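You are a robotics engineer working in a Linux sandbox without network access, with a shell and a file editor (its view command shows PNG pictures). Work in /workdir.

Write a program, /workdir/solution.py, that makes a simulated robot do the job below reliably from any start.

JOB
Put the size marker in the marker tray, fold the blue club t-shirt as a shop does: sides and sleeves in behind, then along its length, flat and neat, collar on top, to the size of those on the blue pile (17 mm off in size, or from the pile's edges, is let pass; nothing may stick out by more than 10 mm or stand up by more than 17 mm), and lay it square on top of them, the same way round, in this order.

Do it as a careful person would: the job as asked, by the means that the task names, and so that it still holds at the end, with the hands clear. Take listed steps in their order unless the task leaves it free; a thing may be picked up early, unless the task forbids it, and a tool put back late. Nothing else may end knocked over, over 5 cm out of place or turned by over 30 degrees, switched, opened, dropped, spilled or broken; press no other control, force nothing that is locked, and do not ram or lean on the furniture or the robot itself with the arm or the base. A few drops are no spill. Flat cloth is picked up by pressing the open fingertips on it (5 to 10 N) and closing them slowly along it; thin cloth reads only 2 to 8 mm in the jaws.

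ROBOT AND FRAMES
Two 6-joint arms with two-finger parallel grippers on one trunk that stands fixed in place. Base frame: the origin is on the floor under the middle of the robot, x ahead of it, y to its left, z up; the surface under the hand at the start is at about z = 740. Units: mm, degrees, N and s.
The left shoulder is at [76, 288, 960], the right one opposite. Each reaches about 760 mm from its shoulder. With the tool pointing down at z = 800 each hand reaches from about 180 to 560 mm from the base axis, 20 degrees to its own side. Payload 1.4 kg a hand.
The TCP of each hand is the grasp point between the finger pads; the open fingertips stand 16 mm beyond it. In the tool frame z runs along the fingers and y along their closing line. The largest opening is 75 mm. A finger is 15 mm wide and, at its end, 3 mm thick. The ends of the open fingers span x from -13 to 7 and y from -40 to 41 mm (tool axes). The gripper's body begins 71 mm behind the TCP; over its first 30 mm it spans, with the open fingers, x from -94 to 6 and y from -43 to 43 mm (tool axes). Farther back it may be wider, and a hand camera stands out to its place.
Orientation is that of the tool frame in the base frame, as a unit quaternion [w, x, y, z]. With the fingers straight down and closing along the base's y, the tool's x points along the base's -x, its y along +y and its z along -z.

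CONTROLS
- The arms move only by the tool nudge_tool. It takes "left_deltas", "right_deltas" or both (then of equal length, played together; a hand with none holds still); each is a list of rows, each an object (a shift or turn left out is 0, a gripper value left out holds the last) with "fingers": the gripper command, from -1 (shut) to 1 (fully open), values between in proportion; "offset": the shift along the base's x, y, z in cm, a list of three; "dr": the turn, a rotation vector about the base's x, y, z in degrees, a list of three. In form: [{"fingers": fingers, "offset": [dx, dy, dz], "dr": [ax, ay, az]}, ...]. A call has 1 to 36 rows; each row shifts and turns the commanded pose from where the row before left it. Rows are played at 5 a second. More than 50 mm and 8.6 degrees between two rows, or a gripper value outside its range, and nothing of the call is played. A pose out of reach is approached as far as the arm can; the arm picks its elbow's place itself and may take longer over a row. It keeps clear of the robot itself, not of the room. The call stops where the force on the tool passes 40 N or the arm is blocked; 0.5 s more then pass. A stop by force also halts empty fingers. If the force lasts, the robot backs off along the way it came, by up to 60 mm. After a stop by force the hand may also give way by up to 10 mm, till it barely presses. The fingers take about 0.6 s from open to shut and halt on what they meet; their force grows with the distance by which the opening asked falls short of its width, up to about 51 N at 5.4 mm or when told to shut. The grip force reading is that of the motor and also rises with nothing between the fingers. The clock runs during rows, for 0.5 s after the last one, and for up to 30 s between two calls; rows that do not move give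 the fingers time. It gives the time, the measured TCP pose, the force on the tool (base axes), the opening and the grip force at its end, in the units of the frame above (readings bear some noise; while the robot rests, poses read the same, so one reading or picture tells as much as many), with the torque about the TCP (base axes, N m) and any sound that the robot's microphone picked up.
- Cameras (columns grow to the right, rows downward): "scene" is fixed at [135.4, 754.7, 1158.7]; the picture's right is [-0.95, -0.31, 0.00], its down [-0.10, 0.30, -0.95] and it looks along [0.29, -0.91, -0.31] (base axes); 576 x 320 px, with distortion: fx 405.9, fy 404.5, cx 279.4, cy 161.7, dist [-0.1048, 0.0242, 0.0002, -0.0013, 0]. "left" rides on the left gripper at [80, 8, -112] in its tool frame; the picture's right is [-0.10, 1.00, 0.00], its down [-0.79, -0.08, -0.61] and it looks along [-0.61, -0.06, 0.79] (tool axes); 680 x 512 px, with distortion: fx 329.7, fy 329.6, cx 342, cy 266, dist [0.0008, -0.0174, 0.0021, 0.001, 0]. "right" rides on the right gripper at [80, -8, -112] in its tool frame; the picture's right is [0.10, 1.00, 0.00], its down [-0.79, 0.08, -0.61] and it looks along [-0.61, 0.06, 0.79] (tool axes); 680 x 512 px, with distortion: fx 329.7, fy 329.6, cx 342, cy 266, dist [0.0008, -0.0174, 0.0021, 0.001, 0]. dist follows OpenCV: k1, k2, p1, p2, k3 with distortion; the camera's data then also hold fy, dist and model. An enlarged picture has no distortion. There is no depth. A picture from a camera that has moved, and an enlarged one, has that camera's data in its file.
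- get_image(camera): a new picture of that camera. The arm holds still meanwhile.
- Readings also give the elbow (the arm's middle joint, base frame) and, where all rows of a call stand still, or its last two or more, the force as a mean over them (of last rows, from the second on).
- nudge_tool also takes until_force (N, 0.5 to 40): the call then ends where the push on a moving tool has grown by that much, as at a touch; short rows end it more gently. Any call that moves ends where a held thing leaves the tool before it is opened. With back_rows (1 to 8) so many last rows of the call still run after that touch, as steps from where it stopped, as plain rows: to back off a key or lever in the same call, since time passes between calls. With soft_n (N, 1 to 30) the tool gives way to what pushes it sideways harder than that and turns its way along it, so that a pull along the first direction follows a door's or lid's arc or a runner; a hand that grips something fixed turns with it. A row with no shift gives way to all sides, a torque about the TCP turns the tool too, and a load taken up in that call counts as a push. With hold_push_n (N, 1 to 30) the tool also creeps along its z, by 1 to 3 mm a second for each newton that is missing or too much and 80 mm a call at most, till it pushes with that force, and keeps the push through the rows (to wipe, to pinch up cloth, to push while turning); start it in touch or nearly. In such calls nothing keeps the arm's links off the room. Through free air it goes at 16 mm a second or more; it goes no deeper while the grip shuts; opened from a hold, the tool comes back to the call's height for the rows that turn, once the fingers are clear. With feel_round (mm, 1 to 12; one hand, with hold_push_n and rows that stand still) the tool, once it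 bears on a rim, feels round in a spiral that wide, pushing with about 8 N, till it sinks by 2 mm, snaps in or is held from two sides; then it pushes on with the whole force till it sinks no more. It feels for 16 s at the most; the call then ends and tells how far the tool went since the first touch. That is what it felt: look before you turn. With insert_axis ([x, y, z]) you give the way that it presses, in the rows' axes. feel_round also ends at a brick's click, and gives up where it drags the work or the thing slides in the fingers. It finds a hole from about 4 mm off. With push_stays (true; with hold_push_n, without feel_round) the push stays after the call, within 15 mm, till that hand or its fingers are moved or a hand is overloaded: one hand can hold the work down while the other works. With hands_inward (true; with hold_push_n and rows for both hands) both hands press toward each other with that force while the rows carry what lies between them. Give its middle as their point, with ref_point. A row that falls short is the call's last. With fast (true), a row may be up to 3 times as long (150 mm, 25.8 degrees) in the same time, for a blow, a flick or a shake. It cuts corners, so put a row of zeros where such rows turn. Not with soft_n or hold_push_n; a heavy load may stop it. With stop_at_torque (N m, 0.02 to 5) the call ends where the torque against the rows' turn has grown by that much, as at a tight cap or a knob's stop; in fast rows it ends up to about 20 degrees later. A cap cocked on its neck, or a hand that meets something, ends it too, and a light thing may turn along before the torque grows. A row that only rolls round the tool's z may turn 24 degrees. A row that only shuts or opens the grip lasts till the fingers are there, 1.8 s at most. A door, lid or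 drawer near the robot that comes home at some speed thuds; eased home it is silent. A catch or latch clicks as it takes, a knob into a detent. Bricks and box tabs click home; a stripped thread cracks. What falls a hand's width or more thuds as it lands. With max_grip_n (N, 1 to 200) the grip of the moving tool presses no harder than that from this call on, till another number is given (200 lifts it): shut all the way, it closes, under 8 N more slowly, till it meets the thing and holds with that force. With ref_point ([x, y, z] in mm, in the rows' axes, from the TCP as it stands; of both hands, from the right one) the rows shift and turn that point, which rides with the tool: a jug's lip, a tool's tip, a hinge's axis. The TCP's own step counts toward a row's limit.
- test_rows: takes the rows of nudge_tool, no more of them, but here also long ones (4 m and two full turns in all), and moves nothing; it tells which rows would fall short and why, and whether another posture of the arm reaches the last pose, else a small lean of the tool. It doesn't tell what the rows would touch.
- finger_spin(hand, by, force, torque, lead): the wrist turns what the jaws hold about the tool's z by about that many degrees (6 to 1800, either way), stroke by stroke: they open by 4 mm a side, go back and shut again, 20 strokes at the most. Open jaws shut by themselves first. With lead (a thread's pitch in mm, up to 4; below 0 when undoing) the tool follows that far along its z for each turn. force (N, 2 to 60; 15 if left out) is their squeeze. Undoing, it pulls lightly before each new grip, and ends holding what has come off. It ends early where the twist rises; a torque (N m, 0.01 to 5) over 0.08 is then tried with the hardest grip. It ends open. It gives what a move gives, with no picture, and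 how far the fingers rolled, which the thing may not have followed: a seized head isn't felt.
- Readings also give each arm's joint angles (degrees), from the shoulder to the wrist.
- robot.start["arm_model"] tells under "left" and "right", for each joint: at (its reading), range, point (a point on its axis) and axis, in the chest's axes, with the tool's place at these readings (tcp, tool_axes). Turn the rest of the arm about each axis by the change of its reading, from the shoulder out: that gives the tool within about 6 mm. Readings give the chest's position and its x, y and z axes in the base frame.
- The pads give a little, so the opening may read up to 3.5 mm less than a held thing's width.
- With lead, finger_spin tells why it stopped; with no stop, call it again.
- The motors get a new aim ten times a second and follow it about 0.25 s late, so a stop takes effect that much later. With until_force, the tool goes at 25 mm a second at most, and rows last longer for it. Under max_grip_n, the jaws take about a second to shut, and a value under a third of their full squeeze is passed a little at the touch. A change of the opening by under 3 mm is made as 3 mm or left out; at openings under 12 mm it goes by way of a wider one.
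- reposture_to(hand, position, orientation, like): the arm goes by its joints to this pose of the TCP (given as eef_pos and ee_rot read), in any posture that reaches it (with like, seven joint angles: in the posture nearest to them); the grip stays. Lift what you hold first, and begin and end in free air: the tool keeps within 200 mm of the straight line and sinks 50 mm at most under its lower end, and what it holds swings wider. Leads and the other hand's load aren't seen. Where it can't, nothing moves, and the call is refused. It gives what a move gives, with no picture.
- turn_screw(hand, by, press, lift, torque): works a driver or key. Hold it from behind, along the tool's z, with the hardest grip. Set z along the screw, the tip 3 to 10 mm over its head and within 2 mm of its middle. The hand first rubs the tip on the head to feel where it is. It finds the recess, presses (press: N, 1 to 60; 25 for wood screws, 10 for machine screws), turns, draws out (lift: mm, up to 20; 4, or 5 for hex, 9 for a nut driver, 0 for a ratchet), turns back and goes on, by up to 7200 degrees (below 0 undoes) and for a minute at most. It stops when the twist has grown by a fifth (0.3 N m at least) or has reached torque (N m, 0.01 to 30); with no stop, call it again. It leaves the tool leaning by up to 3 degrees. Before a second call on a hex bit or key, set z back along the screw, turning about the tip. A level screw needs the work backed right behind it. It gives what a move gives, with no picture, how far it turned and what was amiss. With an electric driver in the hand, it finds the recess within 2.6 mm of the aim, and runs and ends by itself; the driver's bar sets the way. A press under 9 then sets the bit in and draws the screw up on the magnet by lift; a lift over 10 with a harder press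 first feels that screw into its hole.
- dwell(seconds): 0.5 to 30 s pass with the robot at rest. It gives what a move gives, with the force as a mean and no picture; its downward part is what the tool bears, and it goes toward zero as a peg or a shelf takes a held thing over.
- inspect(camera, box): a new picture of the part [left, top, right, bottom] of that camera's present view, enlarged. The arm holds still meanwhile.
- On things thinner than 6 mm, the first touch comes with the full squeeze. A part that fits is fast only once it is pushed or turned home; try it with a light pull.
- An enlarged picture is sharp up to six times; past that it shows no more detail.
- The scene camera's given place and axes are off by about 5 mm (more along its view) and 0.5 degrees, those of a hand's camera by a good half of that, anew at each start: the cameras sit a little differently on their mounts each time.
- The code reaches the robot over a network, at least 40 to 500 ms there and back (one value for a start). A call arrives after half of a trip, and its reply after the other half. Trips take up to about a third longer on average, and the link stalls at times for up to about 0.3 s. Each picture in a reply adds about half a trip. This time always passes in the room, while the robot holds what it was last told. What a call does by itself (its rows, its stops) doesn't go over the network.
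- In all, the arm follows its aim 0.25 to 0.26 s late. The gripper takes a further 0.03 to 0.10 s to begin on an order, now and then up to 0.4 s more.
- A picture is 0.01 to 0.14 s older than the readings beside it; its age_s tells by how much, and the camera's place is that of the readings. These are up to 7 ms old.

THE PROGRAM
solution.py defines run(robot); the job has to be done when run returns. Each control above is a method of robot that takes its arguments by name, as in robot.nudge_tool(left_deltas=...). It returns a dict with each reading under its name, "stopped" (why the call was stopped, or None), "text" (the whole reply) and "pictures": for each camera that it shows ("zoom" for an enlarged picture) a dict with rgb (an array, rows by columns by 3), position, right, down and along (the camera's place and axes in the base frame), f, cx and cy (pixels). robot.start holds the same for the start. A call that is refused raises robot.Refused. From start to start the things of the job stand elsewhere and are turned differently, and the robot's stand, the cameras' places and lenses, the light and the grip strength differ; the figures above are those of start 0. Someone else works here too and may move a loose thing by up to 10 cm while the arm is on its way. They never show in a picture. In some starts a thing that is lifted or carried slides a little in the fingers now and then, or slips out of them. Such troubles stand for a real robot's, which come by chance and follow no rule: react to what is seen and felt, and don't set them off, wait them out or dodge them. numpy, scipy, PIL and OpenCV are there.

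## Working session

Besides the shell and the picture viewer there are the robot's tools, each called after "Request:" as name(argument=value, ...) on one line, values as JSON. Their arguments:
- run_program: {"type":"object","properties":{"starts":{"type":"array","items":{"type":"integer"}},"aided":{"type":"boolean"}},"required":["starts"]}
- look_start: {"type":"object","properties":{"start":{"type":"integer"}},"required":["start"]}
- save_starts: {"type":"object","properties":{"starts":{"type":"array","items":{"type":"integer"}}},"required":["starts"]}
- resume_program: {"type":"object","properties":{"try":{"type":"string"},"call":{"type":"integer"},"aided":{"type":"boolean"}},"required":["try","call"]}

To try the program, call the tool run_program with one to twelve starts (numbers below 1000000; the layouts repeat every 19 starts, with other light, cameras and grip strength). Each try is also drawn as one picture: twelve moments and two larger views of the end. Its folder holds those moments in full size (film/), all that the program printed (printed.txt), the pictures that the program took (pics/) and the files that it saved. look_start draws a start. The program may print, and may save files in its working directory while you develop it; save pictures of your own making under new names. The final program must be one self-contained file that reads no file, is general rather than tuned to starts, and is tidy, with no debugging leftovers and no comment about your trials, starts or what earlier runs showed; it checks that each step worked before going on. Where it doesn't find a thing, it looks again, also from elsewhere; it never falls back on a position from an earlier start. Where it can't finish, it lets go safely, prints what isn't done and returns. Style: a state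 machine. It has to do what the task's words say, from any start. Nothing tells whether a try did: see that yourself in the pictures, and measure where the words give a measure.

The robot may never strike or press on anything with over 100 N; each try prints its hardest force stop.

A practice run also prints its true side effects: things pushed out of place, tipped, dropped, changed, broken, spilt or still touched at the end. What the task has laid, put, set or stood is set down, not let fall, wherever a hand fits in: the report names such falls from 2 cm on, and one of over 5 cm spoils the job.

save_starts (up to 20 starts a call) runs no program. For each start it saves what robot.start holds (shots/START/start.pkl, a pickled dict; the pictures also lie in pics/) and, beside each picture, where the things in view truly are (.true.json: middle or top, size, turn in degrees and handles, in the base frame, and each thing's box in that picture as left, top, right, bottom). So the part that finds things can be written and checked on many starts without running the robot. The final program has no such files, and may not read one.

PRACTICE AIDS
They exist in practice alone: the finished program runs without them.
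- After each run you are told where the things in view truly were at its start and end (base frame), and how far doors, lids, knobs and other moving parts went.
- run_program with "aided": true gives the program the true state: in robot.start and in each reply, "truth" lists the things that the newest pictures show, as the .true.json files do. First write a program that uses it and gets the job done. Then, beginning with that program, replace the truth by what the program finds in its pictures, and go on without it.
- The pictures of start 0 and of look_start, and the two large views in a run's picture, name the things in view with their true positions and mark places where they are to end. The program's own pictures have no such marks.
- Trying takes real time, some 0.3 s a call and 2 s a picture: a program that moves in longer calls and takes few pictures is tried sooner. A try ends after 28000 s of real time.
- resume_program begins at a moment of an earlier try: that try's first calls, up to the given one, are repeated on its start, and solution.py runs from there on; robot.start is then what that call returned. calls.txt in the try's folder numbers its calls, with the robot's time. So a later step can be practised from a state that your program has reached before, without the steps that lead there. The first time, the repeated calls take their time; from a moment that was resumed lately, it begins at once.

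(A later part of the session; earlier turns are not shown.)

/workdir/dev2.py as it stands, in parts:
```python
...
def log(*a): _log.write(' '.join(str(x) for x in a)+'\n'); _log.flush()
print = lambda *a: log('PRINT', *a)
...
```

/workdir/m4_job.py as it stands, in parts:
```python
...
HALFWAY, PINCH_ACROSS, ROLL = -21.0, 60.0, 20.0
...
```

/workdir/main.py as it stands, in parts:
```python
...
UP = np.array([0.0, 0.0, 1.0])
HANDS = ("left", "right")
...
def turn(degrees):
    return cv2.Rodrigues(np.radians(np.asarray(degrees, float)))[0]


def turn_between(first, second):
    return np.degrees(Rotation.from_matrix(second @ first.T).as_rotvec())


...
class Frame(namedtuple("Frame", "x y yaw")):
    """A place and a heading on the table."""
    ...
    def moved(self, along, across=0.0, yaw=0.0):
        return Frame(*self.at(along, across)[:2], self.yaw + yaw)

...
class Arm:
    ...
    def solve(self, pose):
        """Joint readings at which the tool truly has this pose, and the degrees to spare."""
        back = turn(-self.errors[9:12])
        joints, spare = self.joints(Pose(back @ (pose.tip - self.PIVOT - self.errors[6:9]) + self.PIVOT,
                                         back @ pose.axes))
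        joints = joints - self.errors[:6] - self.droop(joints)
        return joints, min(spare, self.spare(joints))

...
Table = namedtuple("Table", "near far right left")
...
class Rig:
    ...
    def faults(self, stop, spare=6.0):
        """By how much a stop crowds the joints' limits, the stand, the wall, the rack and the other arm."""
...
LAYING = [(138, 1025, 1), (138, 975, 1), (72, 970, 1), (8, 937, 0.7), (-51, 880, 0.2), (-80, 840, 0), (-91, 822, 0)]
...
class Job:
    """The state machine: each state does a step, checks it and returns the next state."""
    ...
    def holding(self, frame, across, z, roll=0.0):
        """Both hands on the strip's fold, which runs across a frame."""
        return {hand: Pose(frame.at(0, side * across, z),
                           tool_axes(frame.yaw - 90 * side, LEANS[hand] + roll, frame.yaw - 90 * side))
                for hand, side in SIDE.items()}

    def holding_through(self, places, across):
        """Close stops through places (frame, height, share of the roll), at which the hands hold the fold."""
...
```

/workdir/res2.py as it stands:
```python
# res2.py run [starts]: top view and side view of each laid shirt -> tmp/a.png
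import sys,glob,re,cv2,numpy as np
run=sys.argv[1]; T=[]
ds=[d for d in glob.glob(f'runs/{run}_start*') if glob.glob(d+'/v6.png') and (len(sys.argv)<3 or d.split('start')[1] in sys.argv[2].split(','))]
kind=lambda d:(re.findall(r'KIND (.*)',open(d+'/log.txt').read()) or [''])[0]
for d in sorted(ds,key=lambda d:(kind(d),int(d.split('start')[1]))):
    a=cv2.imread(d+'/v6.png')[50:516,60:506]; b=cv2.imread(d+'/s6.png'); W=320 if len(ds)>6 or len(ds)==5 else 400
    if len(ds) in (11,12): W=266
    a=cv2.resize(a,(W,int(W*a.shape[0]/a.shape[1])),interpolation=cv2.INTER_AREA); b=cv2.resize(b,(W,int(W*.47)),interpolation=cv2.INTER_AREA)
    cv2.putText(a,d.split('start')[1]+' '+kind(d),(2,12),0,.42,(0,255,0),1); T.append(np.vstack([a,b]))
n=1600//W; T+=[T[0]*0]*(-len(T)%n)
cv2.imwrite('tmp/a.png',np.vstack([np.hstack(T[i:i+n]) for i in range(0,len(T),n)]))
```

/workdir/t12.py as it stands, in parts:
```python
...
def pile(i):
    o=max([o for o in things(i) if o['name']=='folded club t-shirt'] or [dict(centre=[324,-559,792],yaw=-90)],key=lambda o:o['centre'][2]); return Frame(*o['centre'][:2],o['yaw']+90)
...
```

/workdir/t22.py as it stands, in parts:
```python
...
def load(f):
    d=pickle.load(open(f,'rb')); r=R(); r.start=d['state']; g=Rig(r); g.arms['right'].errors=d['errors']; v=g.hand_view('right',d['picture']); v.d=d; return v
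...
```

Request:
run_program(starts=[122,123,124,125,126,127,128,129,130,131,132,140], aided=true)

```text
start 122: the program ran to its end; ended at 402 s after 166 calls; force stops 0; side effects: none; picture: runs/036_start122/film.png
truly, at the start (base frame, mm): size marker middle [279.0, -558.0, 812.0], turned -90.0 degrees; tray top [555.0, -525.0, 744.0], turned -90.0 degrees; blue club t-shirt middle [437.0, -112.0, 742.0], its own corners (two of the hem, then the upper outer ends) [[184.0, 19.0, 742.0], [232.0, -310.0, 742.0], [587.0, -345.0, 743.0], [514.0, 154.0, 743.0]], the middle of its top edge [638.0, -83.0, 742.0], 100% lying open; folded club t-shirt middle [324.0, -559.0, 792.0], turned -90.0 degrees; folded club t-shirt middle [332.0, -554.0, 771.0], turned -89.0 degrees; folded club t-shirt middle [324.0, -562.0, 750.0], turned -92.0 degrees; marker tray middle [555.0, -525.0, 748.0], turned -90.0 degrees
truly, at the end (base frame, mm): size marker middle [551.0, -526.0, 754.0], turned 0.0 degrees; tray top [555.0, -525.0, 744.0], turned -90.0 degrees; blue club t-shirt middle [297.0, -565.0, 816.0], its own corners (two of the hem, then the upper outer ends) [[397.0, -537.0, 809.0], [385.0, -601.0, 818.0], [347.0, -521.0, 818.0], [363.0, -579.0, 818.0]], the middle of its top edge [406.0, -593.0, 805.0], 27% lying open; folded club t-shirt middle [316.0, -560.0, 792.0], turned -95.0 degrees; folded club t-shirt middle [321.0, -563.0, 771.0], turned -94.0 degrees; folded club t-shirt middle [317.0, -562.0, 750.0], turned -95.0 degrees

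start 123: the program ran to its end; ended at 353 s after 160 calls; force stops 0; side effects: none; picture: runs/036_start123/film.png
truly, at the start (base frame, mm): size marker middle [297.0, -262.0, 812.0], turned -86.0 degrees; tray top [555.0, -325.0, 744.0], turned -90.0 degrees; blue club t-shirt middle [500.0, 104.0, 742.0], its own corners (two of the hem, then the upper outer ends) [[292.0, 299.0, 742.0], [249.0, -31.0, 742.0], [581.0, -161.0, 743.0], [647.0, 339.0, 743.0]], the middle of its top edge [701.0, 78.0, 742.0], 100% lying open; folded club t-shirt middle [342.0, -259.0, 792.0], turned -85.0 degrees; folded club t-shirt middle [349.0, -250.0, 771.0], turned -84.0 degrees; folded club t-shirt middle [344.0, -258.0, 750.0], turned -87.0 degrees; marker tray middle [555.0, -325.0, 748.0], turned -90.0 degrees
truly, at the end (base frame, mm): size marker middle [553.0, -326.0, 754.0], turned 1.0 degrees; tray top [555.0, -325.0, 744.0], turned -90.0 degrees; blue club t-shirt middle [326.0, -263.0, 819.0], its own corners (two of the hem, then the upper outer ends) [[400.0, -238.0, 815.0], [394.0, -267.0, 806.0], [380.0, -205.0, 817.0], [390.0, -254.0, 810.0]], the middle of its top edge [449.0, -270.0, 804.0], 26% lying open; folded club t-shirt middle [343.0, -259.0, 792.0], turned -85.0 degrees; folded club t-shirt middle [350.0, -250.0, 771.0], turned -84.0 degrees; folded club t-shirt middle [345.0, -258.0, 750.0], turned -87.0 degrees; marker tray middle [555.0, -325.0, 748.0], turned -90.0 degrees

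start 124: the program ran to its end; ended at 331 s after 169 calls; force stops 0; side effects: none; picture: runs/036_start124/film.png
truly, at the start (base frame, mm): size marker middle [303.0, -291.0, 812.0], turned -96.0 degrees; tray top [555.0, -325.0, 744.0], turned -90.0 degrees; blue club t-shirt middle [466.0, 71.0, 742.0], its own corners (two of the hem, then the upper outer ends) [[220.0, 215.0, 742.0], [252.0, -116.0, 742.0], [604.0, -169.0, 743.0], [556.0, 334.0, 743.0]], the middle of its top edge [668.0, 91.0, 742.0], 100% lying open; folded club t-shirt middle [348.0, -297.0, 792.0], turned -96.0 degrees; folded club t-shirt middle [354.0, -296.0, 771.0], turned -95.0 degrees; folded club t-shirt middle [347.0, -304.0, 750.0], turned -98.0 degrees; marker tray middle [555.0, -325.0, 748.0], turned -90.0 degrees
truly, at the end (base frame, mm): size marker middle [554.0, -327.0, 754.0], turned 0.0 degrees; tray top [555.0, -325.0, 744.0], turned -90.0 degrees; blue club t-shirt middle [323.0, -302.0, 816.0], its own corners (two of the hem, then the upper outer ends) [[409.0, -302.0, 815.0], [402.0, -355.0, 811.0], [374.0, -242.0, 822.0], [385.0, -314.0, 808.0]], the middle of its top edge [437.0, -334.0, 804.0], 27% lying open; folded club t-shirt middle [338.0, -302.0, 792.0], turned -100.0 degrees; folded club t-shirt middle [353.0, -311.0, 771.0], turned -96.0 degrees; folded club t-shirt middle [347.0, -313.0, 750.0], turned -98.0 degrees; marker tray middle [555.0, -325.0, 748.0], turned -90.0 degrees

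start 125: the program ran to its end; ended at 374 s after 163 calls; force stops 0; side effects: none; picture: runs/036_start125/film.png
truly, at the start (base frame, mm): size marker middle [300.0, -309.0, 812.0], turned -80.0 degrees; tray top [555.0, -325.0, 744.0], turned -90.0 degrees; blue club t-shirt middle [479.0, 115.0, 742.0], its own corners (two of the hem, then the upper outer ends) [[204.0, 192.0, 742.0], [319.0, -121.0, 742.0], [673.0, -83.0, 743.0], [500.0, 391.0, 743.0]], the middle of its top edge [669.0, 185.0, 742.0], 100% lying open; folded club t-shirt middle [345.0, -302.0, 792.0], turned -80.0 degrees; folded club t-shirt middle [351.0, -291.0, 771.0], turned -79.0 degrees; folded club t-shirt middle [347.0, -298.0, 750.0], turned -82.0 degrees; marker tray middle [555.0, -325.0, 748.0], turned -90.0 degrees
truly, at the end (base frame, mm): size marker middle [554.0, -329.0, 754.0], turned 0.0 degrees; tray top [555.0, -325.0, 744.0], turned -90.0 degrees; blue club t-shirt middle [517.0, -236.0, 766.0], its own corners (two of the hem, then the upper outer ends) [[455.0, -250.0, 796.0], [463.0, -258.0, 786.0], [454.0, -200.0, 749.0], [471.0, -259.0, 812.0]], the middle of its top edge [506.0, -289.0, 742.0], 19% lying open; folded club t-shirt middle [345.0, -302.0, 792.0], turned -80.0 degrees; folded club t-shirt middle [351.0, -291.0, 771.0], turned -79.0 degrees; folded club t-shirt middle [347.0, -298.0, 750.0], turned -82.0 degrees; marker tray middle [555.0, -325.0, 748.0], turned -90.0 degrees

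start 126: the program ran to its end; ended at 356 s after 154 calls; force stops 0; side effects: none; picture: runs/036_start126/film.png
truly, at the start (base frame, mm): size marker middle [303.0, -279.0, 812.0], turned -105.0 degrees; tray top [555.0, -325.0, 744.0], turned -90.0 degrees; blue club t-shirt middle [525.0, 110.0, 742.0], its own corners (two of the hem, then the upper outer ends) [[274.0, 245.0, 742.0], [317.0, -86.0, 742.0], [672.0, -126.0, 743.0], [606.0, 375.0, 743.0]], the middle of its top edge [726.0, 136.0, 742.0], 100% lying open; folded club t-shirt middle [346.0, -291.0, 792.0], turned -105.0 degrees; folded club t-shirt middle [352.0, -293.0, 771.0], turned -104.0 degrees; folded club t-shirt middle [344.0, -296.0, 750.0], turned -106.0 degrees; marker tray middle [555.0, -325.0, 748.0], turned -90.0 degrees
truly, at the end (base frame, mm): size marker middle [555.0, -326.0, 754.0], turned 179.0 degrees; tray top [555.0, -325.0, 744.0], turned -90.0 degrees; blue club t-shirt middle [334.0, -290.0, 817.0], its own corners (two of the hem, then the upper outer ends) [[432.0, -281.0, 817.0], [422.0, -323.0, 820.0], [396.0, -275.0, 824.0], [389.0, -267.0, 822.0]], the middle of its top edge [436.0, -340.0, 805.0], 26% lying open; folded club t-shirt middle [348.0, -292.0, 792.0], turned -105.0 degrees; folded club t-shirt middle [353.0, -293.0, 771.0], turned -104.0 degrees; folded club t-shirt middle [345.0, -296.0, 750.0], turned -106.0 degrees; marker tray middle [555.0, -325.0, 748.0], turned -90.0 degrees

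start 127: the program ran to its end; ended at 344 s after 165 calls; force stops 0; side effects: none; picture: runs/036_start127/film.png
truly, at the start (base frame, mm): size marker middle [251.0, -256.0, 812.0], turned -90.0 degrees; tray top [505.0, -325.0, 744.0], turned -90.0 degrees; blue club t-shirt middle [451.0, 65.0, 742.0], its own corners (two of the hem, then the upper outer ends) [[208.0, 215.0, 742.0], [232.0, -117.0, 742.0], [583.0, -178.0, 743.0], [548.0, 325.0, 743.0]], the middle of its top edge [653.0, 80.0, 742.0], 100% lying open; folded club t-shirt middle [296.0, -257.0, 792.0], turned -90.0 degrees; folded club t-shirt middle [304.0, -251.0, 771.0], turned -89.0 degrees; folded club t-shirt middle [296.0, -260.0, 750.0], turned -91.0 degrees; marker tray middle [505.0, -325.0, 748.0], turned -90.0 degrees
truly, at the end (base frame, mm): size marker middle [505.0, -327.0, 754.0], turned -179.0 degrees; tray top [505.0, -325.0, 744.0], turned -90.0 degrees; blue club t-shirt middle [280.0, -262.0, 818.0], its own corners (two of the hem, then the upper outer ends) [[376.0, -202.0, 808.0], [359.0, -279.0, 813.0], [327.0, -194.0, 828.0], [339.0, -301.0, 819.0]], the middle of its top edge [393.0, -280.0, 804.0], 26% lying open; folded club t-shirt middle [296.0, -257.0, 792.0], turned -90.0 degrees; folded club t-shirt middle [304.0, -251.0, 771.0], turned -89.0 degrees; folded club t-shirt middle [296.0, -260.0, 750.0], turned -91.0 degrees; marker tray middle [505.0, -325.0, 748.0], turned -90.0 degrees

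start 128: the program ran to its end; ended at 370 s after 169 calls; force stops 0; side effects: none; picture: runs/036_start128/film.png
truly, at the start (base frame, mm): size marker middle [348.0, -388.0, 812.0], turned -96.0 degrees; tray top [605.0, -375.0, 744.0], turned -90.0 degrees; blue club t-shirt middle [530.0, 53.0, 742.0], its own corners (two of the hem, then the upper outer ends) [[273.0, 177.0, 742.0], [331.0, -151.0, 742.0], [686.0, -176.0, 743.0], [600.0, 321.0, 743.0]], the middle of its top edge [730.0, 88.0, 742.0], 100% lying open; folded club t-shirt middle [393.0, -393.0, 792.0], turned -96.0 degrees; folded club t-shirt middle [399.0, -393.0, 771.0], turned -95.0 degrees; folded club t-shirt middle [393.0, -400.0, 750.0], turned -97.0 degrees; marker tray middle [605.0, -375.0, 748.0], turned -90.0 degrees
truly, at the end (base frame, mm): size marker middle [599.0, -377.0, 754.0], turned -1.0 degrees; tray top [605.0, -375.0, 744.0], turned -90.0 degrees; blue club t-shirt middle [365.0, -395.0, 817.0], its own corners (two of the hem, then the upper outer ends) [[458.0, -382.0, 812.0], [454.0, -423.0, 810.0], [415.0, -333.0, 823.0], [425.0, -410.0, 815.0]], the middle of its top edge [475.0, -436.0, 806.0], 26% lying open; folded club t-shirt middle [383.0, -400.0, 792.0], turned -100.0 degrees; folded club t-shirt middle [388.0, -408.0, 771.0], turned -100.0 degrees; folded club t-shirt middle [382.0, -407.0, 750.0], turned -100.0 degrees

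start 129: the program ran to its end; ended at 338 s after 159 calls; force stops 0; side effects: none; picture: runs/036_start129/film.png
truly, at the start (base frame, mm): size marker middle [282.0, -316.0, 812.0], turned -88.0 degrees; tray top [555.0, -325.0, 744.0], turned -90.0 degrees; blue club t-shirt middle [506.0, 99.0, 742.0], its own corners (two of the hem, then the upper outer ends) [[246.0, 216.0, 742.0], [313.0, -110.0, 742.0], [669.0, -125.0, 743.0], [568.0, 369.0, 743.0]], the middle of its top edge [705.0, 140.0, 742.0], 100% lying open; folded club t-shirt middle [327.0, -315.0, 792.0], turned -88.0 degrees; folded club t-shirt middle [335.0, -307.0, 771.0], turned -86.0 degrees; folded club t-shirt middle [329.0, -316.0, 750.0], turned -89.0 degrees; marker tray middle [555.0, -325.0, 748.0], turned -90.0 degrees
truly, at the end (base frame, mm): size marker middle [551.0, -327.0, 754.0], turned 0.0 degrees; tray top [555.0, -325.0, 744.0], turned -90.0 degrees; blue club t-shirt middle [312.0, -322.0, 818.0], its own corners (two of the hem, then the upper outer ends) [[397.0, -279.0, 814.0], [372.0, -310.0, 812.0], [365.0, -259.0, 825.0], [380.0, -315.0, 813.0]], the middle of its top edge [435.0, -340.0, 811.0], 28% lying open; folded club t-shirt middle [329.0, -315.0, 792.0], turned -88.0 degrees; folded club t-shirt middle [336.0, -307.0, 771.0], turned -86.0 degrees; folded club t-shirt middle [329.0, -316.0, 750.0], turned -89.0 degrees; marker tray middle [555.0, -325.0, 748.0], turned -90.0 degrees

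start 130: the program ran to its end; ended at 360 s after 156 calls; force stops 0; side effects: none; picture: runs/036_start130/film.png
truly, at the start (base frame, mm): size marker middle [274.0, -232.0, 812.0], turned -90.0 degrees; tray top [555.0, -275.0, 744.0], turned -90.0 degrees; blue club t-shirt middle [478.0, 165.0, 742.0], its own corners (two of the hem, then the upper outer ends) [[245.0, 329.0, 742.0], [248.0, -4.0, 742.0], [595.0, -86.0, 743.0], [590.0, 418.0, 743.0]], the middle of its top edge [681.0, 167.0, 742.0], 100% lying open; folded club t-shirt middle [319.0, -234.0, 792.0], turned -90.0 degrees; folded club t-shirt middle [327.0, -228.0, 771.0], turned -89.0 degrees; folded club t-shirt middle [319.0, -237.0, 750.0], turned -92.0 degrees; marker tray middle [555.0, -275.0, 748.0], turned -90.0 degrees
truly, at the end (base frame, mm): size marker middle [550.0, -275.0, 754.0], turned -179.0 degrees; tray top [555.0, -275.0, 744.0], turned -90.0 degrees; blue club t-shirt middle [309.0, -233.0, 817.0], its own corners (two of the hem, then the upper outer ends) [[397.0, -192.0, 814.0], [396.0, -275.0, 807.0], [356.0, -167.0, 830.0], [384.0, -245.0, 808.0]], the middle of its top edge [426.0, -246.0, 804.0], 28% lying open; folded club t-shirt middle [320.0, -234.0, 792.0], turned -90.0 degrees; folded club t-shirt middle [327.0, -228.0, 771.0], turned -89.0 degrees; folded club t-shirt middle [319.0, -237.0, 750.0], turned -92.0 degrees; marker tray middle [555.0, -275.0, 748.0], turned -90.0 degrees

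start 131: the program ran to its end; ended at 320 s after 157 calls; force stops 0; side effects: none; picture: runs/036_start131/film.png
truly, at the start (base frame, mm): size marker middle [289.0, -290.0, 812.0], turned -82.0 degrees; tray top [555.0, -325.0, 744.0], turned -90.0 degrees; blue club t-shirt middle [470.0, 109.0, 742.0], its own corners (two of the hem, then the upper outer ends) [[211.0, 228.0, 742.0], [274.0, -98.0, 742.0], [631.0, -117.0, 743.0], [534.0, 378.0, 743.0]], the middle of its top edge [669.0, 148.0, 742.0], 100% lying open; folded club t-shirt middle [334.0, -285.0, 792.0], turned -82.0 degrees; folded club t-shirt middle [340.0, -274.0, 771.0], turned -81.0 degrees; folded club t-shirt middle [336.0, -282.0, 750.0], turned -84.0 degrees; marker tray middle [555.0, -325.0, 748.0], turned -90.0 degrees
truly, at the end (base frame, mm): blue club t-shirt middle [485.0, -241.0, 782.0], its own corners (two of the hem, then the upper outer ends) [[412.0, -201.0, 804.0], [463.0, -333.0, 774.0], [466.0, -231.0, 759.0], [442.0, -229.0, 798.0]], the middle of its top edge [521.0, -318.0, 765.0], 17% lying open; folded club t-shirt middle [334.0, -285.0, 792.0], turned -82.0 degrees; folded club t-shirt middle [340.0, -274.0, 771.0], turned -81.0 degrees; folded club t-shirt middle [336.0, -282.0, 750.0], turned -84.0 degrees; marker tray middle [555.0, -325.0, 748.0], turned -90.0 degrees

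start 132: the program ran to its end; ended at 342 s after 157 calls; force stops 0; side effects: none; picture: runs/036_start132/film.png
truly, at the start (base frame, mm): size marker middle [301.0, -294.0, 812.0], turned -78.0 degrees; tray top [555.0, -325.0, 744.0], turned -90.0 degrees; blue club t-shirt middle [471.0, 100.0, 742.0], its own corners (two of the hem, then the upper outer ends) [[226.0, 246.0, 742.0], [255.0, -86.0, 742.0], [608.0, -141.0, 743.0], [563.0, 362.0, 743.0]], the middle of its top edge [673.0, 118.0, 742.0], 100% lying open; folded club t-shirt middle [346.0, -286.0, 792.0], turned -78.0 degrees; folded club t-shirt middle [351.0, -275.0, 771.0], turned -77.0 degrees; folded club t-shirt middle [348.0, -282.0, 750.0], turned -80.0 degrees; marker tray middle [555.0, -325.0, 748.0], turned -90.0 degrees
truly, at the end (base frame, mm): size marker middle [551.0, -322.0, 754.0], turned -1.0 degrees; tray top [555.0, -325.0, 744.0], turned -90.0 degrees; blue club t-shirt middle [333.0, -285.0, 816.0], its own corners (two of the hem, then the upper outer ends) [[410.0, -226.0, 811.0], [427.0, -296.0, 813.0], [375.0, -227.0, 826.0], [413.0, -284.0, 814.0]], the middle of its top edge [445.0, -268.0, 804.0], 28% lying open; folded club t-shirt middle [346.0, -286.0, 792.0], turned -78.0 degrees; folded club t-shirt middle [352.0, -275.0, 771.0], turned -77.0 degrees; folded club t-shirt middle [348.0, -282.0, 750.0], turned -80.0 degrees; marker tray middle [555.0, -325.0, 748.0], turned -90.0 degrees

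start 140: the program ran to its end; ended at 309 s after 154 calls; force stops 0; side effects: none; picture: runs/036_start140/film.png
truly, at the start (base frame, mm): size marker middle [295.0, -206.0, 812.0], turned -95.0 degrees; tray top [555.0, -325.0, 744.0], turned -90.0 degrees; blue club t-shirt middle [477.0, 132.0, 742.0], its own corners (two of the hem, then the upper outer ends) [[234.0, 281.0, 742.0], [259.0, -51.0, 742.0], [610.0, -111.0, 743.0], [573.0, 393.0, 743.0]], the middle of its top edge [679.0, 148.0, 742.0], 100% lying open; folded club t-shirt middle [340.0, -211.0, 792.0], turned -95.0 degrees; folded club t-shirt middle [346.0, -209.0, 771.0], turned -94.0 degrees; folded club t-shirt middle [340.0, -217.0, 750.0], turned -96.0 degrees; marker tray middle [555.0, -325.0, 748.0], turned -90.0 degrees
truly, at the end (base frame, mm): size marker middle [553.0, -326.0, 754.0], turned -180.0 degrees; tray top [555.0, -325.0, 744.0], turned -90.0 degrees; blue club t-shirt middle [322.0, -209.0, 817.0], its own corners (two of the hem, then the upper outer ends) [[418.0, -177.0, 814.0], [410.0, -236.0, 814.0], [372.0, -154.0, 820.0], [388.0, -186.0, 810.0]], the middle of its top edge [437.0, -229.0, 804.0], 26% lying open; folded club t-shirt middle [341.0, -211.0, 792.0], turned -95.0 degrees; folded club t-shirt middle [347.0, -209.0, 771.0], turned -94.0 degrees; folded club t-shirt middle [340.0, -217.0, 750.0], turned -96.0 degrees; marker tray middle [555.0, -325.0, 748.0], turned -90.0 degrees
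```

```bash
cd /workdir; python3 sm.py 036 | cut -c1-230; python3 res2.py 036
```

```text
127 IN=a ROLL=20 side 3.7 3.1 3.1 5.1 strip 89/88/-90/76 t[33 -13 59 -68]  763.0 mid 67>[-12 52] w7.8 -49>[-16 -47] w7.1 x2 
      own [80 55 63 -22 31 63 43 -44] neck [97 -23] top 842.0 mid 818.0 corners [82 90 -106 72 -116 -83 90 -103]  home [0 3]
130 IN=a ROLL=20 side 3.2 2.9 2.9 2.9 strip 88/93/-90/73 t[31 -13 49 -64]  762.0 mid 73>[-14 60] w7.6 -47>[-17 -46] w7.6 x1 
      own [77 42 76 -41 36 67 64 -11] neck [106 -12] top 845.0 mid 817.0 corners [105 -92 77 107 -110 75 -109 -82]  home [1 3]
132 IN=a ROLL=20 side 4.2 2.6 2.9 3.0 strip 89/90/-90/80 t[28 -18 53 -69]  762.0 mid 69>[-11 55] w6.2 -54>[-17 -53] w6.9 x1 
      own [75 45 77 -27 41 52 66 -12] neck [101 -3] top 838.0 mid 816.0 corners [98 -91 77 109 -109 76 -109 -85]  home [-2 -4]
123 IN=a ROLL=32 side 4.3 5.0 3.2 3.2 strip 90/91/-89/73 t[24 -8 64 -63]  763.0 mid 70>[-13 55] w6.8 -47>[-16 -47] w6.8 x1 
      own [59 16 50 -12 42 51 47 1] neck [105 -20] top 841.0 mid 819.0 corners [101 -99 103 67 -111 76 -114 -84]  home [-1 -1]
124 IN=a ROLL=32 side 2.9 5.5 3.1 3.1 strip 86/87/-91/80 t[32 -18 48 -77]  762.0 mid 67>[-14 55] w6.7 -54>[-21 -54] w6.3 x1 
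      own [70 12 72 -41 25 65 48 -4] neck [103 -14] top 838.0 mid 816.0 corners [93 85 -106 81 -112 -84 98 -94]  home [-9 2]
140 IN=a ROLL=32 side 4.0 5.4 2.9 3.2 strip 88/97/-91/74 t[34 -33 58 -61]  766.0 mid 77>[-17 66] w7.6 -47>[-23 -48] w7.7 x0 
      own [74 41 71 -19 26 59 45 29] neck [97 -10] top 840.0 mid 817.0 corners [86 87 -115 77 -115 -86 105 -78]  home [1 6]
122 IN=b ROLL=20 NEARES=50.0 side 2.9 3.2 2.9 3.2 strip 89/85/-87/82 t[28 -37 41 -7]  763.0 mid 56>[-14 40] w7.2 -50>[-16 -48] w6.8 x0 
      own [79 30 72 -35 27 42 48 -15] neck [93 -25] top 842.0 mid 816.0 corners [75 91 -109 73 -123 -85 84 -105]  home [-8 2]
      ##  ! left hand out of reach approached as far as the arm can: row 17 (row 17: the arm would meet the other arm; short by 19.0 mm and 4.0 degrees)
126 IN=b ROLL=20 NEARES=50.0 side 2.7 3.1 3.1 4.3 strip 87/91/-91/69 t[32 7 37 43]  765.0 mid 63>[-15 48] w7.0 -37>[-19 -34] w5.1 x1 
      own [78 32 80 -11 42 29 33 35] neck [97 -24] top 842.0 mid 817.0 corners [87 84 -109 74 -110 -82 95 -102]  home [4 4]
128 IN=b ROLL=20 NEARES=50.0 side 4.7 4.9 2.9 3.0 strip 90/89/-88/76 t[22 -11 54 -63]  765.0 mid 59>[-17 46] w7.8 -44>[-15 -42] w6.8 x1 
      own [71 31 74 -10 20 72 43 -3] neck [97 -19] top 840.0 mid 817.0 corners [82 89 -113 76 -116 -79 97 -88]  home [-10 0]
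125 IN=b ROLL=32 NEARES=50.0 side 3.0 3.4 3.0 3.4 strip 91/90/-88/76 t[16 -28 55 -62]  764.0 mid 59>[-14 43] w7.4 -44>[-16 -42] w6.6 x0 
      own [117 32 124 23 125 82 132 20] neck [161 -15] top 829.0 mid 766.0 corners [278 -32 256 124 101 82 121 -67]  home [-2 -4]
      ## PRINT move_marker: the size marker is no longer where it was
      ##  ! right hand out of reach approached as far as the arm can: row 13 (row 13: joint 6 at its end (1 is at the shoulder); short by 24.0 mm and 0.0 
      ##  ! right hand out of reach approached as far as the arm can: row 1 (row 1: joint 6 at its end (1 is at the shoulder); short by 10.0 mm and 1.0 de
      ##  ! right hand out of reach approached as far as the arm can: row 2 (row 2: joint 4 6 at its end (1 is at the shoulder); short by 8.0 mm and 1.0 
129 IN=b ROLL=32 NEARES=50.0 side 3.2 3.2 3.2 3.2 strip 89/91/-90/74 t[30 -31 55 -63]  763.0 mid 61>[-15 48] w7.6 -41>[-18 -41] w7.4 x0 
      own [69 34 43 3 38 55 51 -2] neck [105 -29] top 841.0 mid 818.0 corners [99 -106 90 85 -113 70 -124 -91]  home [0 1]
      ## PRINT move_marker: the size marker is no longer where it was
131 IN=b ROLL=32 NEARES=50.0 side 3.5 3.0 3.0 3.0 strip 90/90/-88/81 t[30 -21 49 -67]  763.0 mid 60>[-17 46] w7.2 -49>[-17 -46] w7.2 x1 
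      own [89 72 121 -65 138 35 115 40] neck [181 -59] top 844.0 mid 782.0 corners [244 9 146 131 62 52 141 -98]  home [-2 -3]
      ##  ! right hand out of reach approached as far as the arm can: row 14 (row 14: joint 4 6 at its end (1 is at the shoulder); short by 10.0 mm and 0
      ##  ! right hand out of reach approached as far as the arm can: row 2 (row 2: joint 4 6 at its end (1 is at the shoulder); short by 14.0 mm and 1.0
      ##  ! right hand out of reach approached as far as the arm can: row 3 (row 3: joint 4 6 at its end (1 is at the shoulder); short by 13.0 mm and 3.0
```

View /workdir/tmp/a.png

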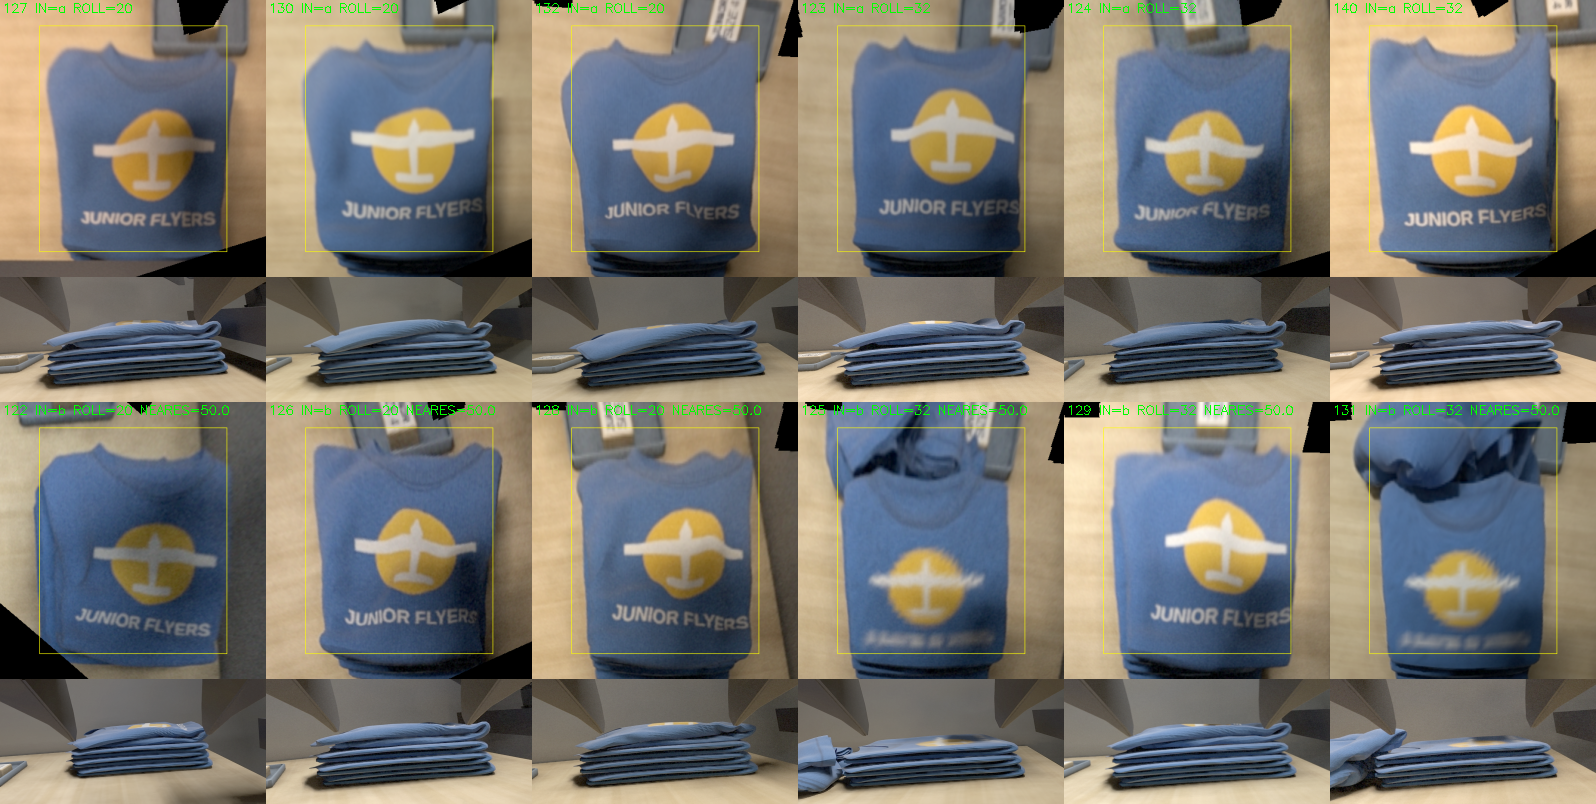

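```bash
cd /workdir
for s in 125 131; do grep -A2 'lay_on_pile\|withdraw' runs/036_start$s/log.txt | cut -c1-250 | tail -22; grep 'SEEK pile\|SURVEY' runs/036_start$s/log.txt | cut -c1-420; done
```

```text
FOUND 5 [471.9  22.8   1.2] [ 91.1  89.7 -88.3  76.5] off [ 1.9  2.8 -4.8]
TIPS m2 own [-218, 16, -214, -28, 121, 55, 111, -62] neck [206, 1] top 764.0
138 [lay_on_pile/travel] t=305.3 rt=4  | l [445, 81, 820] F[0, 0, 1] w63.7 | r [452, -28, 823] F[0, 1, 0] w63.8
139 [lay_on_pile/pinch_up/lower] t=306.8 rt=1  | l [452, 80, 776] F[-1, 0, 2] w63.7 | r [457, -19, 773] F[1, 0, 1] w63.8
140 [lay_on_pile/pinch_up/lower] t=308.3 rt=7  | l [449, 78, 747] F[-1, 2, 5] w63.7 | r [453, -22, 746] F[-4, -3, 9] w63.8
  lowered [ 0.5 -3.2 -3.1] [ 0.3 -0.4 -3.9]
141 [lay_on_pile/pinch/press] t=324.4 rt=191 STOP stopped in row 16 (left hand): the held thing left the tool; the comma | l [455, 66, 748] F[-1, 1, 4] w12.2 | r [457, -20, 748] F[2, 2, 5] w11.7
142 [lay_on_pile/pinch/set_fingers] t=330.4 rt=70  | l [457, 66, 749] F[-2, 0, 3] w7.4 | r [457, -20, 748] F[4, 2, 5] w6.6
PINCH ([-22, 59], [-14, 43], 7.4) ([-20, -44], [-16, -42], 6.6)
143 [lay_on_pile/carry] t=334.7 rt=40  | l [464, 73, 1021] F[0, -3, -1] w7.4 | r [469, -23, 1026] F[-5, 2, -4] w6.6
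TIPS hang own [-44, 4, -11, -8, 13, 39, -23, -1] neck [28, -41] top 1053.0 mid 942.0 corners [53, 40, -6, 78, -63, -6, 49, -104]
145 [lay_on_pile/carry] t=339.2 rt=37  | l [458, -212, 1029] F[-4, 4, -2] w7.4 | r [476, -286, 1024] F[-4, 2, -2] w6.4
     ! right hand out of reach, approached as far as the arm can: row 13 (row 13: joint 6 at its end (1 is at the shoulder); short by 24.0 mm and 0.0 degrees)
TIPS hang own [-47, 14, -12, 0, 8, 50, -32, 8] neck [39, -27] top 1054.0 mid 945.0 corners [69, -86, 42, 62, -58, 27, -8, -68]
147 [lay_on_pile/carry] t=341.2 rt=12  | l [459, -217, 1015] F[-4, 4, -1] w7.4 | r [477, -292, 1020] F[-2, 1, -1] w6.4
     ! right hand out of reach, approached as far as the arm can: row 1 (row 1: joint 6 at its end (1 is at the shoulder); short by 10.0 mm and 1.0 degrees)
TIPS hang own [-46, 2, -9, -5, 11, 45, -30, -2] neck [19, -34] top 1049.0 mid 937.0 corners [53, 29, 0, 71, -61, -4, 52, -92]
149 [lay_on_pile/carry] t=343.2 rt=12  | l [439, -223, 992] F[2, -4, 0] w7.4 | r [464, -296, 1004] F[3, -1, 1] w6.4
     ! right hand out of reach, approached as far as the arm can: row 2 (row 2: joint 4, 6 at its end (1 is at the shoulder); short by 8.0 mm and 1.0 degrees)
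150 [lay_on_pile/release/set_fingers] t=344.8 rt=19  | l [440, -225, 994] F[2, -3, -1] w26.2 | r [463, -297, 1004] F[0, 1, -1] w26.4
TIPS laid own [119, 29, 125, 20, 128, 78, 133, 17] neck [162, -19] top 829.0 mid 766.0 corners [278, -38, 260, 119, 103, 79, 121, -70]
152 [return_pile/park/travel] t=350.5 rt=5  | l [189, 297, 935] F[1, -1, 1] w75.0
SURVEY [468.6 109.   19.6] [ 164.6  870.6 -509.   447. ] misfit [0.8 1.  0.8 0.5 1.2 0.8 1.  0.6 0.8 0.5 0.6 1. ] [ 0.   0.1 -0.4 -1.4 -0.9 -4.3 -3.7  2.3  2.5  0.1 -1.  -0.  -2.3  0.7 -3.4 -0.3 -0.1 -0. ] [-0.1  0.4 -0.1  4.1 -0.4  2.9 11.7 -2.3  3.4  0.1 -1.3  0.   4.2  0.7 -4.6  0.1 -0.3 -0. ]
SEEK pile [ 335.  -303.4   10.4] [-1.8  1.3  0.9] wall 206
SEEK pile [ 335.4 -303.8   10.5] [-1.3  0.9  1. ] wall 205
129 [lay_on_pile/measure_shirt/look_from] t=260.6 rt=4  | l [328, 152, 1021] F[-1, 0, 0] w74.5 | r [327, -107, 1020] F[0, 0, 1] w75.0
FOUND 5 [468.3  31.1   1.1] [ 89.6  89.7 -88.2  81. ] off [-1.7 11.1 -4.9]
TIPS m2 own [-219, 30, -222, -21, 122, 49, 112, -67] neck [206, 0] top 763.0
133 [lay_on_pile/travel] t=266.7 rt=6  | l [440, 92, 818] F[0, 0, 0] w63.5 | r [447, -24, 822] F[-1, 0, 1] w64.0
134 [lay_on_pile/pinch_up/lower] t=267.9 rt=1  | l [446, 90, 775] F[0, 1, 1] w63.5 | r [451, -17, 774] F[1, -1, 2] w64.0
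135 [lay_on_pile/pinch_up/lower] t=269.2 rt=7  | l [448, 86, 748] F[-1, 2, 6] w63.5 | r [450, -17, 746] F[-4, -3, 8] w64.0
  lowered [ 2.3 -4.8 -1.7] [ 1.1  0.5 -4.4]
136 [lay_on_pile/pinch/press] t=280.3 rt=146  | l [451, 77, 746] F[-2, 2, 11] w7.2 | r [452, -15, 745] F[-4, -3, 10] w7.2
PINCH ([-22, 60], [-17, 46], 7.2) ([-20, -49], [-17, -46], 7.2)
137 [lay_on_pile/carry] t=284.7 rt=48  | l [459, 93, 1012] F[1, -3, -2] w7.0 | r [464, -16, 1016] F[-2, 3, -2] w7.2
TIPS hang own [-29, 32, 2, -29, 11, 34, -20, 6] neck [58, -38] top 1043.0 mid 931.0 corners [30, -91, 9, 73, -57, 58, -56, -50]
139 [lay_on_pile/carry] t=289.1 rt=42  | l [447, -188, 1028] F[-2, 2, 0] w7.0 | r [463, -285, 1026] F[1, 0, 1] w7.0
     ! right hand out of reach, approached as far as the arm can: row 14 (row 14: joint 4, 6 at its end (1 is at the shoulder); short by 10.0 mm and 0.0 degrees)
TIPS hang own [-28, 39, 4, -22, 3, 43, -23, 14] neck [49, -23] top 1053.0 mid 944.0 corners [31, -89, 23, 62, -47, 76, -46, -49]
141 [lay_on_pile/carry] t=290.9 rt=12  | l [447, -200, 1006] F[-3, 4, -1] w7.0 | r [463, -292, 1019] F[0, 1, 0] w7.0
     ! right hand out of reach, approached as far as the arm can: row 2 (row 2: joint 4, 6 at its end (1 is at the shoulder); short by 14.0 mm and 1.0 degrees)
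TIPS hang own [-23, 25, 17, -31, 13, 30, -15, 3] neck [61, -54] top 1046.0 mid 931.0 corners [61, -54, -4, 78, -47, 50, 19, -86]
143 [lay_on_pile/carry] t=292.7 rt=14  | l [418, -209, 980] F[4, -3, -1] w7.0 | r [445, -296, 998] F[4, -1, 0] w7.0
     ! right hand out of reach, approached as far as the arm can: row 3 (row 3: joint 4, 6 at its end (1 is at the shoulder); short by 13.0 mm and 3.0 degrees)
144 [lay_on_pile/release/set_fingers] t=294.2 rt=18  | l [418, -209, 979] F[3, -3, -1] w26.0 | r [444, -297, 997] F[0, -1, 0] w26.0
TIPS laid own [92, 71, 122, -68, 141, 33, 117, 38] neck [182, -62] top 844.0 mid 782.0 corners [246, 5, 150, 128, 64, 51, 141, -100]
146 [return_pile/park/travel] t=299.2 rt=14  | l [187, 297, 936] F[0, 0, 0] w75.0
SURVEY [453.3 111.7  11.1] [ 157.3  863.3 -498.3  457.7] misfit [0.6 1.  0.8 0.6 1.2 0.4 0.9 1.  1.  0.9 1.  1. ] [-0.   0.6  0.2  6.4  1.4 -2.1 16.   0.  -0.1 -0.1 -0.9 -0.1  1.  -2.1  4.9 -0.  -0.5  0. ] [ 0.1  0.5 -0.1 -0.3  0.5  5.3 -8.  -0.   6.4  0.1 -1.5  0.1  1.6 -1.4  0.9 -0.3 -0.3  0.1]
SEEK pile [ 321.4 -280.7    8.7] [-2.5  0.6  0.7] wall 218
SEEK pile [ 321.7 -281.1    9. ] [-2.1  0.1  0.9] wall 217
```

```bash
cd /workdir && python3 - <<'E'
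import pickle
s=pickle.load(open('shots/0/start.pkl','rb'))
print([j['range'] for j in s['arm_model']['right']['joints']] if 'joints' in s['arm_model']['right'] else s['arm_model']['right'])
E
cat > t32.py <<'E'
import sys,re,pickle
exec(open('main.py').read())
np.set_printoptions(precision=0, suppress=True, linewidth=200)
def setup(run):
    L=open(run+'/log.txt').read(); br=lambda l:[np.array(x.split(),float) for x in re.findall(r'\[([^\]]*)\]',l)]
    S=br(re.search(r'SURVEY.*',L).group(0)); P=br(re.findall(r'SEEK pile.*',L)[-1])[0]
    class R: start=pickle.load(open('shots/0/start.pkl','rb'))
    J=Job(R); J.rig.table=Table(*S[1]); J.rig.arms['left'].errors=S[3]; J.rig.arms['right'].errors=S[4]; J.pile=Frame(*P); return J
def show(J,across):
    line=Frame(455,25,1); J.rig.poses=lambda hands=HANDS: J.holding(line,across,1025,ROLL)
    places=[(line,1025,1)]+[(J.pile.moved(a),z,s) for a,z,s in LAYING]
    for st in J.holding_through(places,across)[5:]:
        w=J.holding(J.pile,across,0,0)
        print(*[f"{h[0]} {st[h].tip} q{J.rig.arms[h].solve(st[h])[0]} sp{J.rig.arms[h].solve(st[h])[1]:.0f} T{turn_between(w[h].axes,st[h].axes)@turn(J.pile.yaw*UP)}" for h in HANDS],J.rig.faults(st))
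if __name__=='__main__':
    LEANS={'left':48.,'right':12.}; ROLL=32
    show(setup('runs/036_start125'),49)
E
python3 t32.py | cut -c1-230
```

```text
{'at': [23.54, 3.18, 0.0, 94.09, 82.36, 89.49, 23.06], 'range': [[-148.0, 173.0], [-88.0, 118.0], [0.0, 0.0], [2.0, 175.0], [-88.0, 88.0], [2.0, 178.0], [-118.0, 118.0]], 'point': [[60.0, -300.0, -40.9], [78.3, -292.0, 0.0], [78.3, -292.0, 0.0], [91.8, -286.1, 263.6], [321.5, -186.0, 292.1], [358.2, -170.1, 218.4], [322.0, -185.5, 182.8]], 'axis': [[0.0, 0.0, 1.0], [-0.3995, 0.9167, 0.0], [0.0, 0.0, 0.0], [-0.3995, 0.9167, 0.0], [-0.3995, 0.9167, 0.0], [-0.9167, -0.3995, -0.0064], [0.0023, 0.0106, -0.9999]], 'slides': [False, False, False, False, False, False, False], 'tcp': [278.4, -184.5, 51.7], 'tool_axes': [[-1.0, -0.0085, -0.0024], [-0.0085, 0.9999, 0.0106], [0.0023, 0.0106, -0.9999]]}
l [ 461. -187. 1025.] q[-39.  38. 103. -11.  47.  13.] sp43 T[-32.   1.  -4.] r [ 477. -284. 1025.] q[ -12.   23.  111.   81.  138. -115.] sp3 T[ 31. -20.  -1.] [0. 0. 0. 0. 0. 3. 0. 0. 0.]
l [ 462. -230. 1025.] q[-43.  46. 116.  -7.  50.  12.] sp30 T[-32.   1.  -4.] r [ 480. -327. 1025.] q[ -18.   29.  119.   90.  137. -124.] sp-6 T[ 31. -21.  -1.] [ 0.  0.  0.  0.  0. 12.  0.  0.  0.]
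l [ 462. -230. 1000.] q[-43.  47. 112. -12.  51.  12.] sp34 T[-32.   1.  -4.] r [ 480. -327. 1000.] q[ -18.   30.  115.   86.  136. -120.] sp-2 T[ 30. -17.  -4.] [0. 0. 0. 0. 0. 8. 0. 0. 0.]
l [ 462. -230.  975.] q[-43.  48. 109. -17.  51.  12.] sp37 T[-32.   1.  -4.] r [ 480. -327.  975.] q[ -17.   31.  113.   84.  134. -118.] sp0 T[ 30. -14.  -6.] [0. 0. 0. 0. 0. 6. 0. 0. 0.]
l [ 430. -236.  972.] q[-46.  44. 100. -21.  53.  11.] sp46 T[-32.   1.  -4.] r [ 448. -333.  972.] q[ -19.   27.  106.   85.  133. -119.] sp-1 T[ 30. -11.  -8.] [0. 0. 0. 0. 0. 7. 0. 2. 0.]
l [ 397. -242.  970.] q[-49.  40.  93. -25.  57.  10.] sp53 T[-32.   1.  -4.] r [ 415. -339.  970.] q[ -21.   23.  100.   87.  131. -121.] sp-3 T[30. -8. -9.] [0. 0. 0. 0. 0. 9. 0. 4. 0.]
l [ 366. -248.  954.] q[-52.  39.  86. -31.  60.   9.] sp56 T[-32.   1.  -4.] r [ 384. -345.  954.] q[ -22.   21.   93.   87.  128. -121.] sp-3 T[ 30.  -3. -11.] [0. 0. 0. 0. 0. 9. 0. 5. 0.]
l [ 334. -254.  937.] q[-56.  37.  83. -30.  65.  10.] sp54 T[-29.   1.  -3.] r [ 352. -351.  937.] q[ -15.   15.   86.   83.  112. -116.] sp2 T[13.  5. -4.] [0. 0. 0. 0. 0. 4. 0. 1. 0.]
l [ 305. -260.  908.] q[-60.  39.  78. -37.  69.   9.] sp50 T[-29.   1.  -3.] r [ 323. -356.  908.] q[ -16.   16.   80.   81.  108. -115.] sp3 T[13. 12. -6.] [0. 0. 0. 0. 0. 3. 0. 2. 0.]
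l [ 276. -265.  880.] q[-65.  39.  83. -21.  75.  10.] sp45 T[-18.   0.  -1.] r [ 294. -361.  880.] q[ -13.   19.   74.   79.  101. -113.] sp5 T[ 8. 22. -3.] [0. 0. 0. 0. 0. 1. 0. 0. 0.]
l [ 262. -268.  860.] q[-67.  41.  88. -11.  79.  10.] sp43 T[-10.   0.  -1.] r [ 280. -364.  860.] q[ -12.   17.   67.   73.   98. -112.] sp6 T[ 5. 22. -3.] [0. 0. 0. 0. 0. 0. 0. 0. 0.]
l [ 248. -270.  840.] q[-69.  44.  92.  -4.  82.  10.] sp41 T[-5.  0. -0.] r [ 266. -367.  840.] q[ -12.   14.   59.   66.   96. -112.] sp6 T[ 2. 20. -2.] [0. 0. 0. 0. 0. 0. 0. 0. 0.]
l [ 237. -272.  822.] q[-70.  47.  95.  -1.  80.   8.] sp40 T[-3.  3. -1.] r [ 255. -369.  822.] q[ -12.   14.   54.   60.   95. -112.] sp6 T[ 1. 20. -2.] [0. 0. 0. 0. 0. 0. 0. 0. 0.]
```

```bash
cd /workdir && python3 - <<'E'
import cv2,numpy as np
T=[cv2.resize(cv2.imread(f'runs/036_start{s}/s6.png'),(800,376),interpolation=cv2.INTER_AREA)[60:330] for s in (123,124,140,128)]
cv2.imwrite('tmp/a.png',np.vstack([np.hstack(T[:2]),np.hstack(T[2:])]))
E
grep -h 'STOP' runs/03[2-6]*/log.txt | sed 's/.*STOP//' | cut -c1-70 | sed 's/[0-9]\+/N/g' | sort | uniq -c
```

```text
      1  stopped in row N (left hand): the arm was blocked (forearm on someth
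      2  stopped in row N (left hand): the force on the tool passed its limit 
     10  stopped in row N (left hand): the held thing left the tool; the comm
      2  stopped in row N (right hand): the force on the tool passed its limit
      9  stopped in row N (right hand): the held thing left the tool; the com
      4  stopped in row N (right hand): the held thing left the tool; the comm
```

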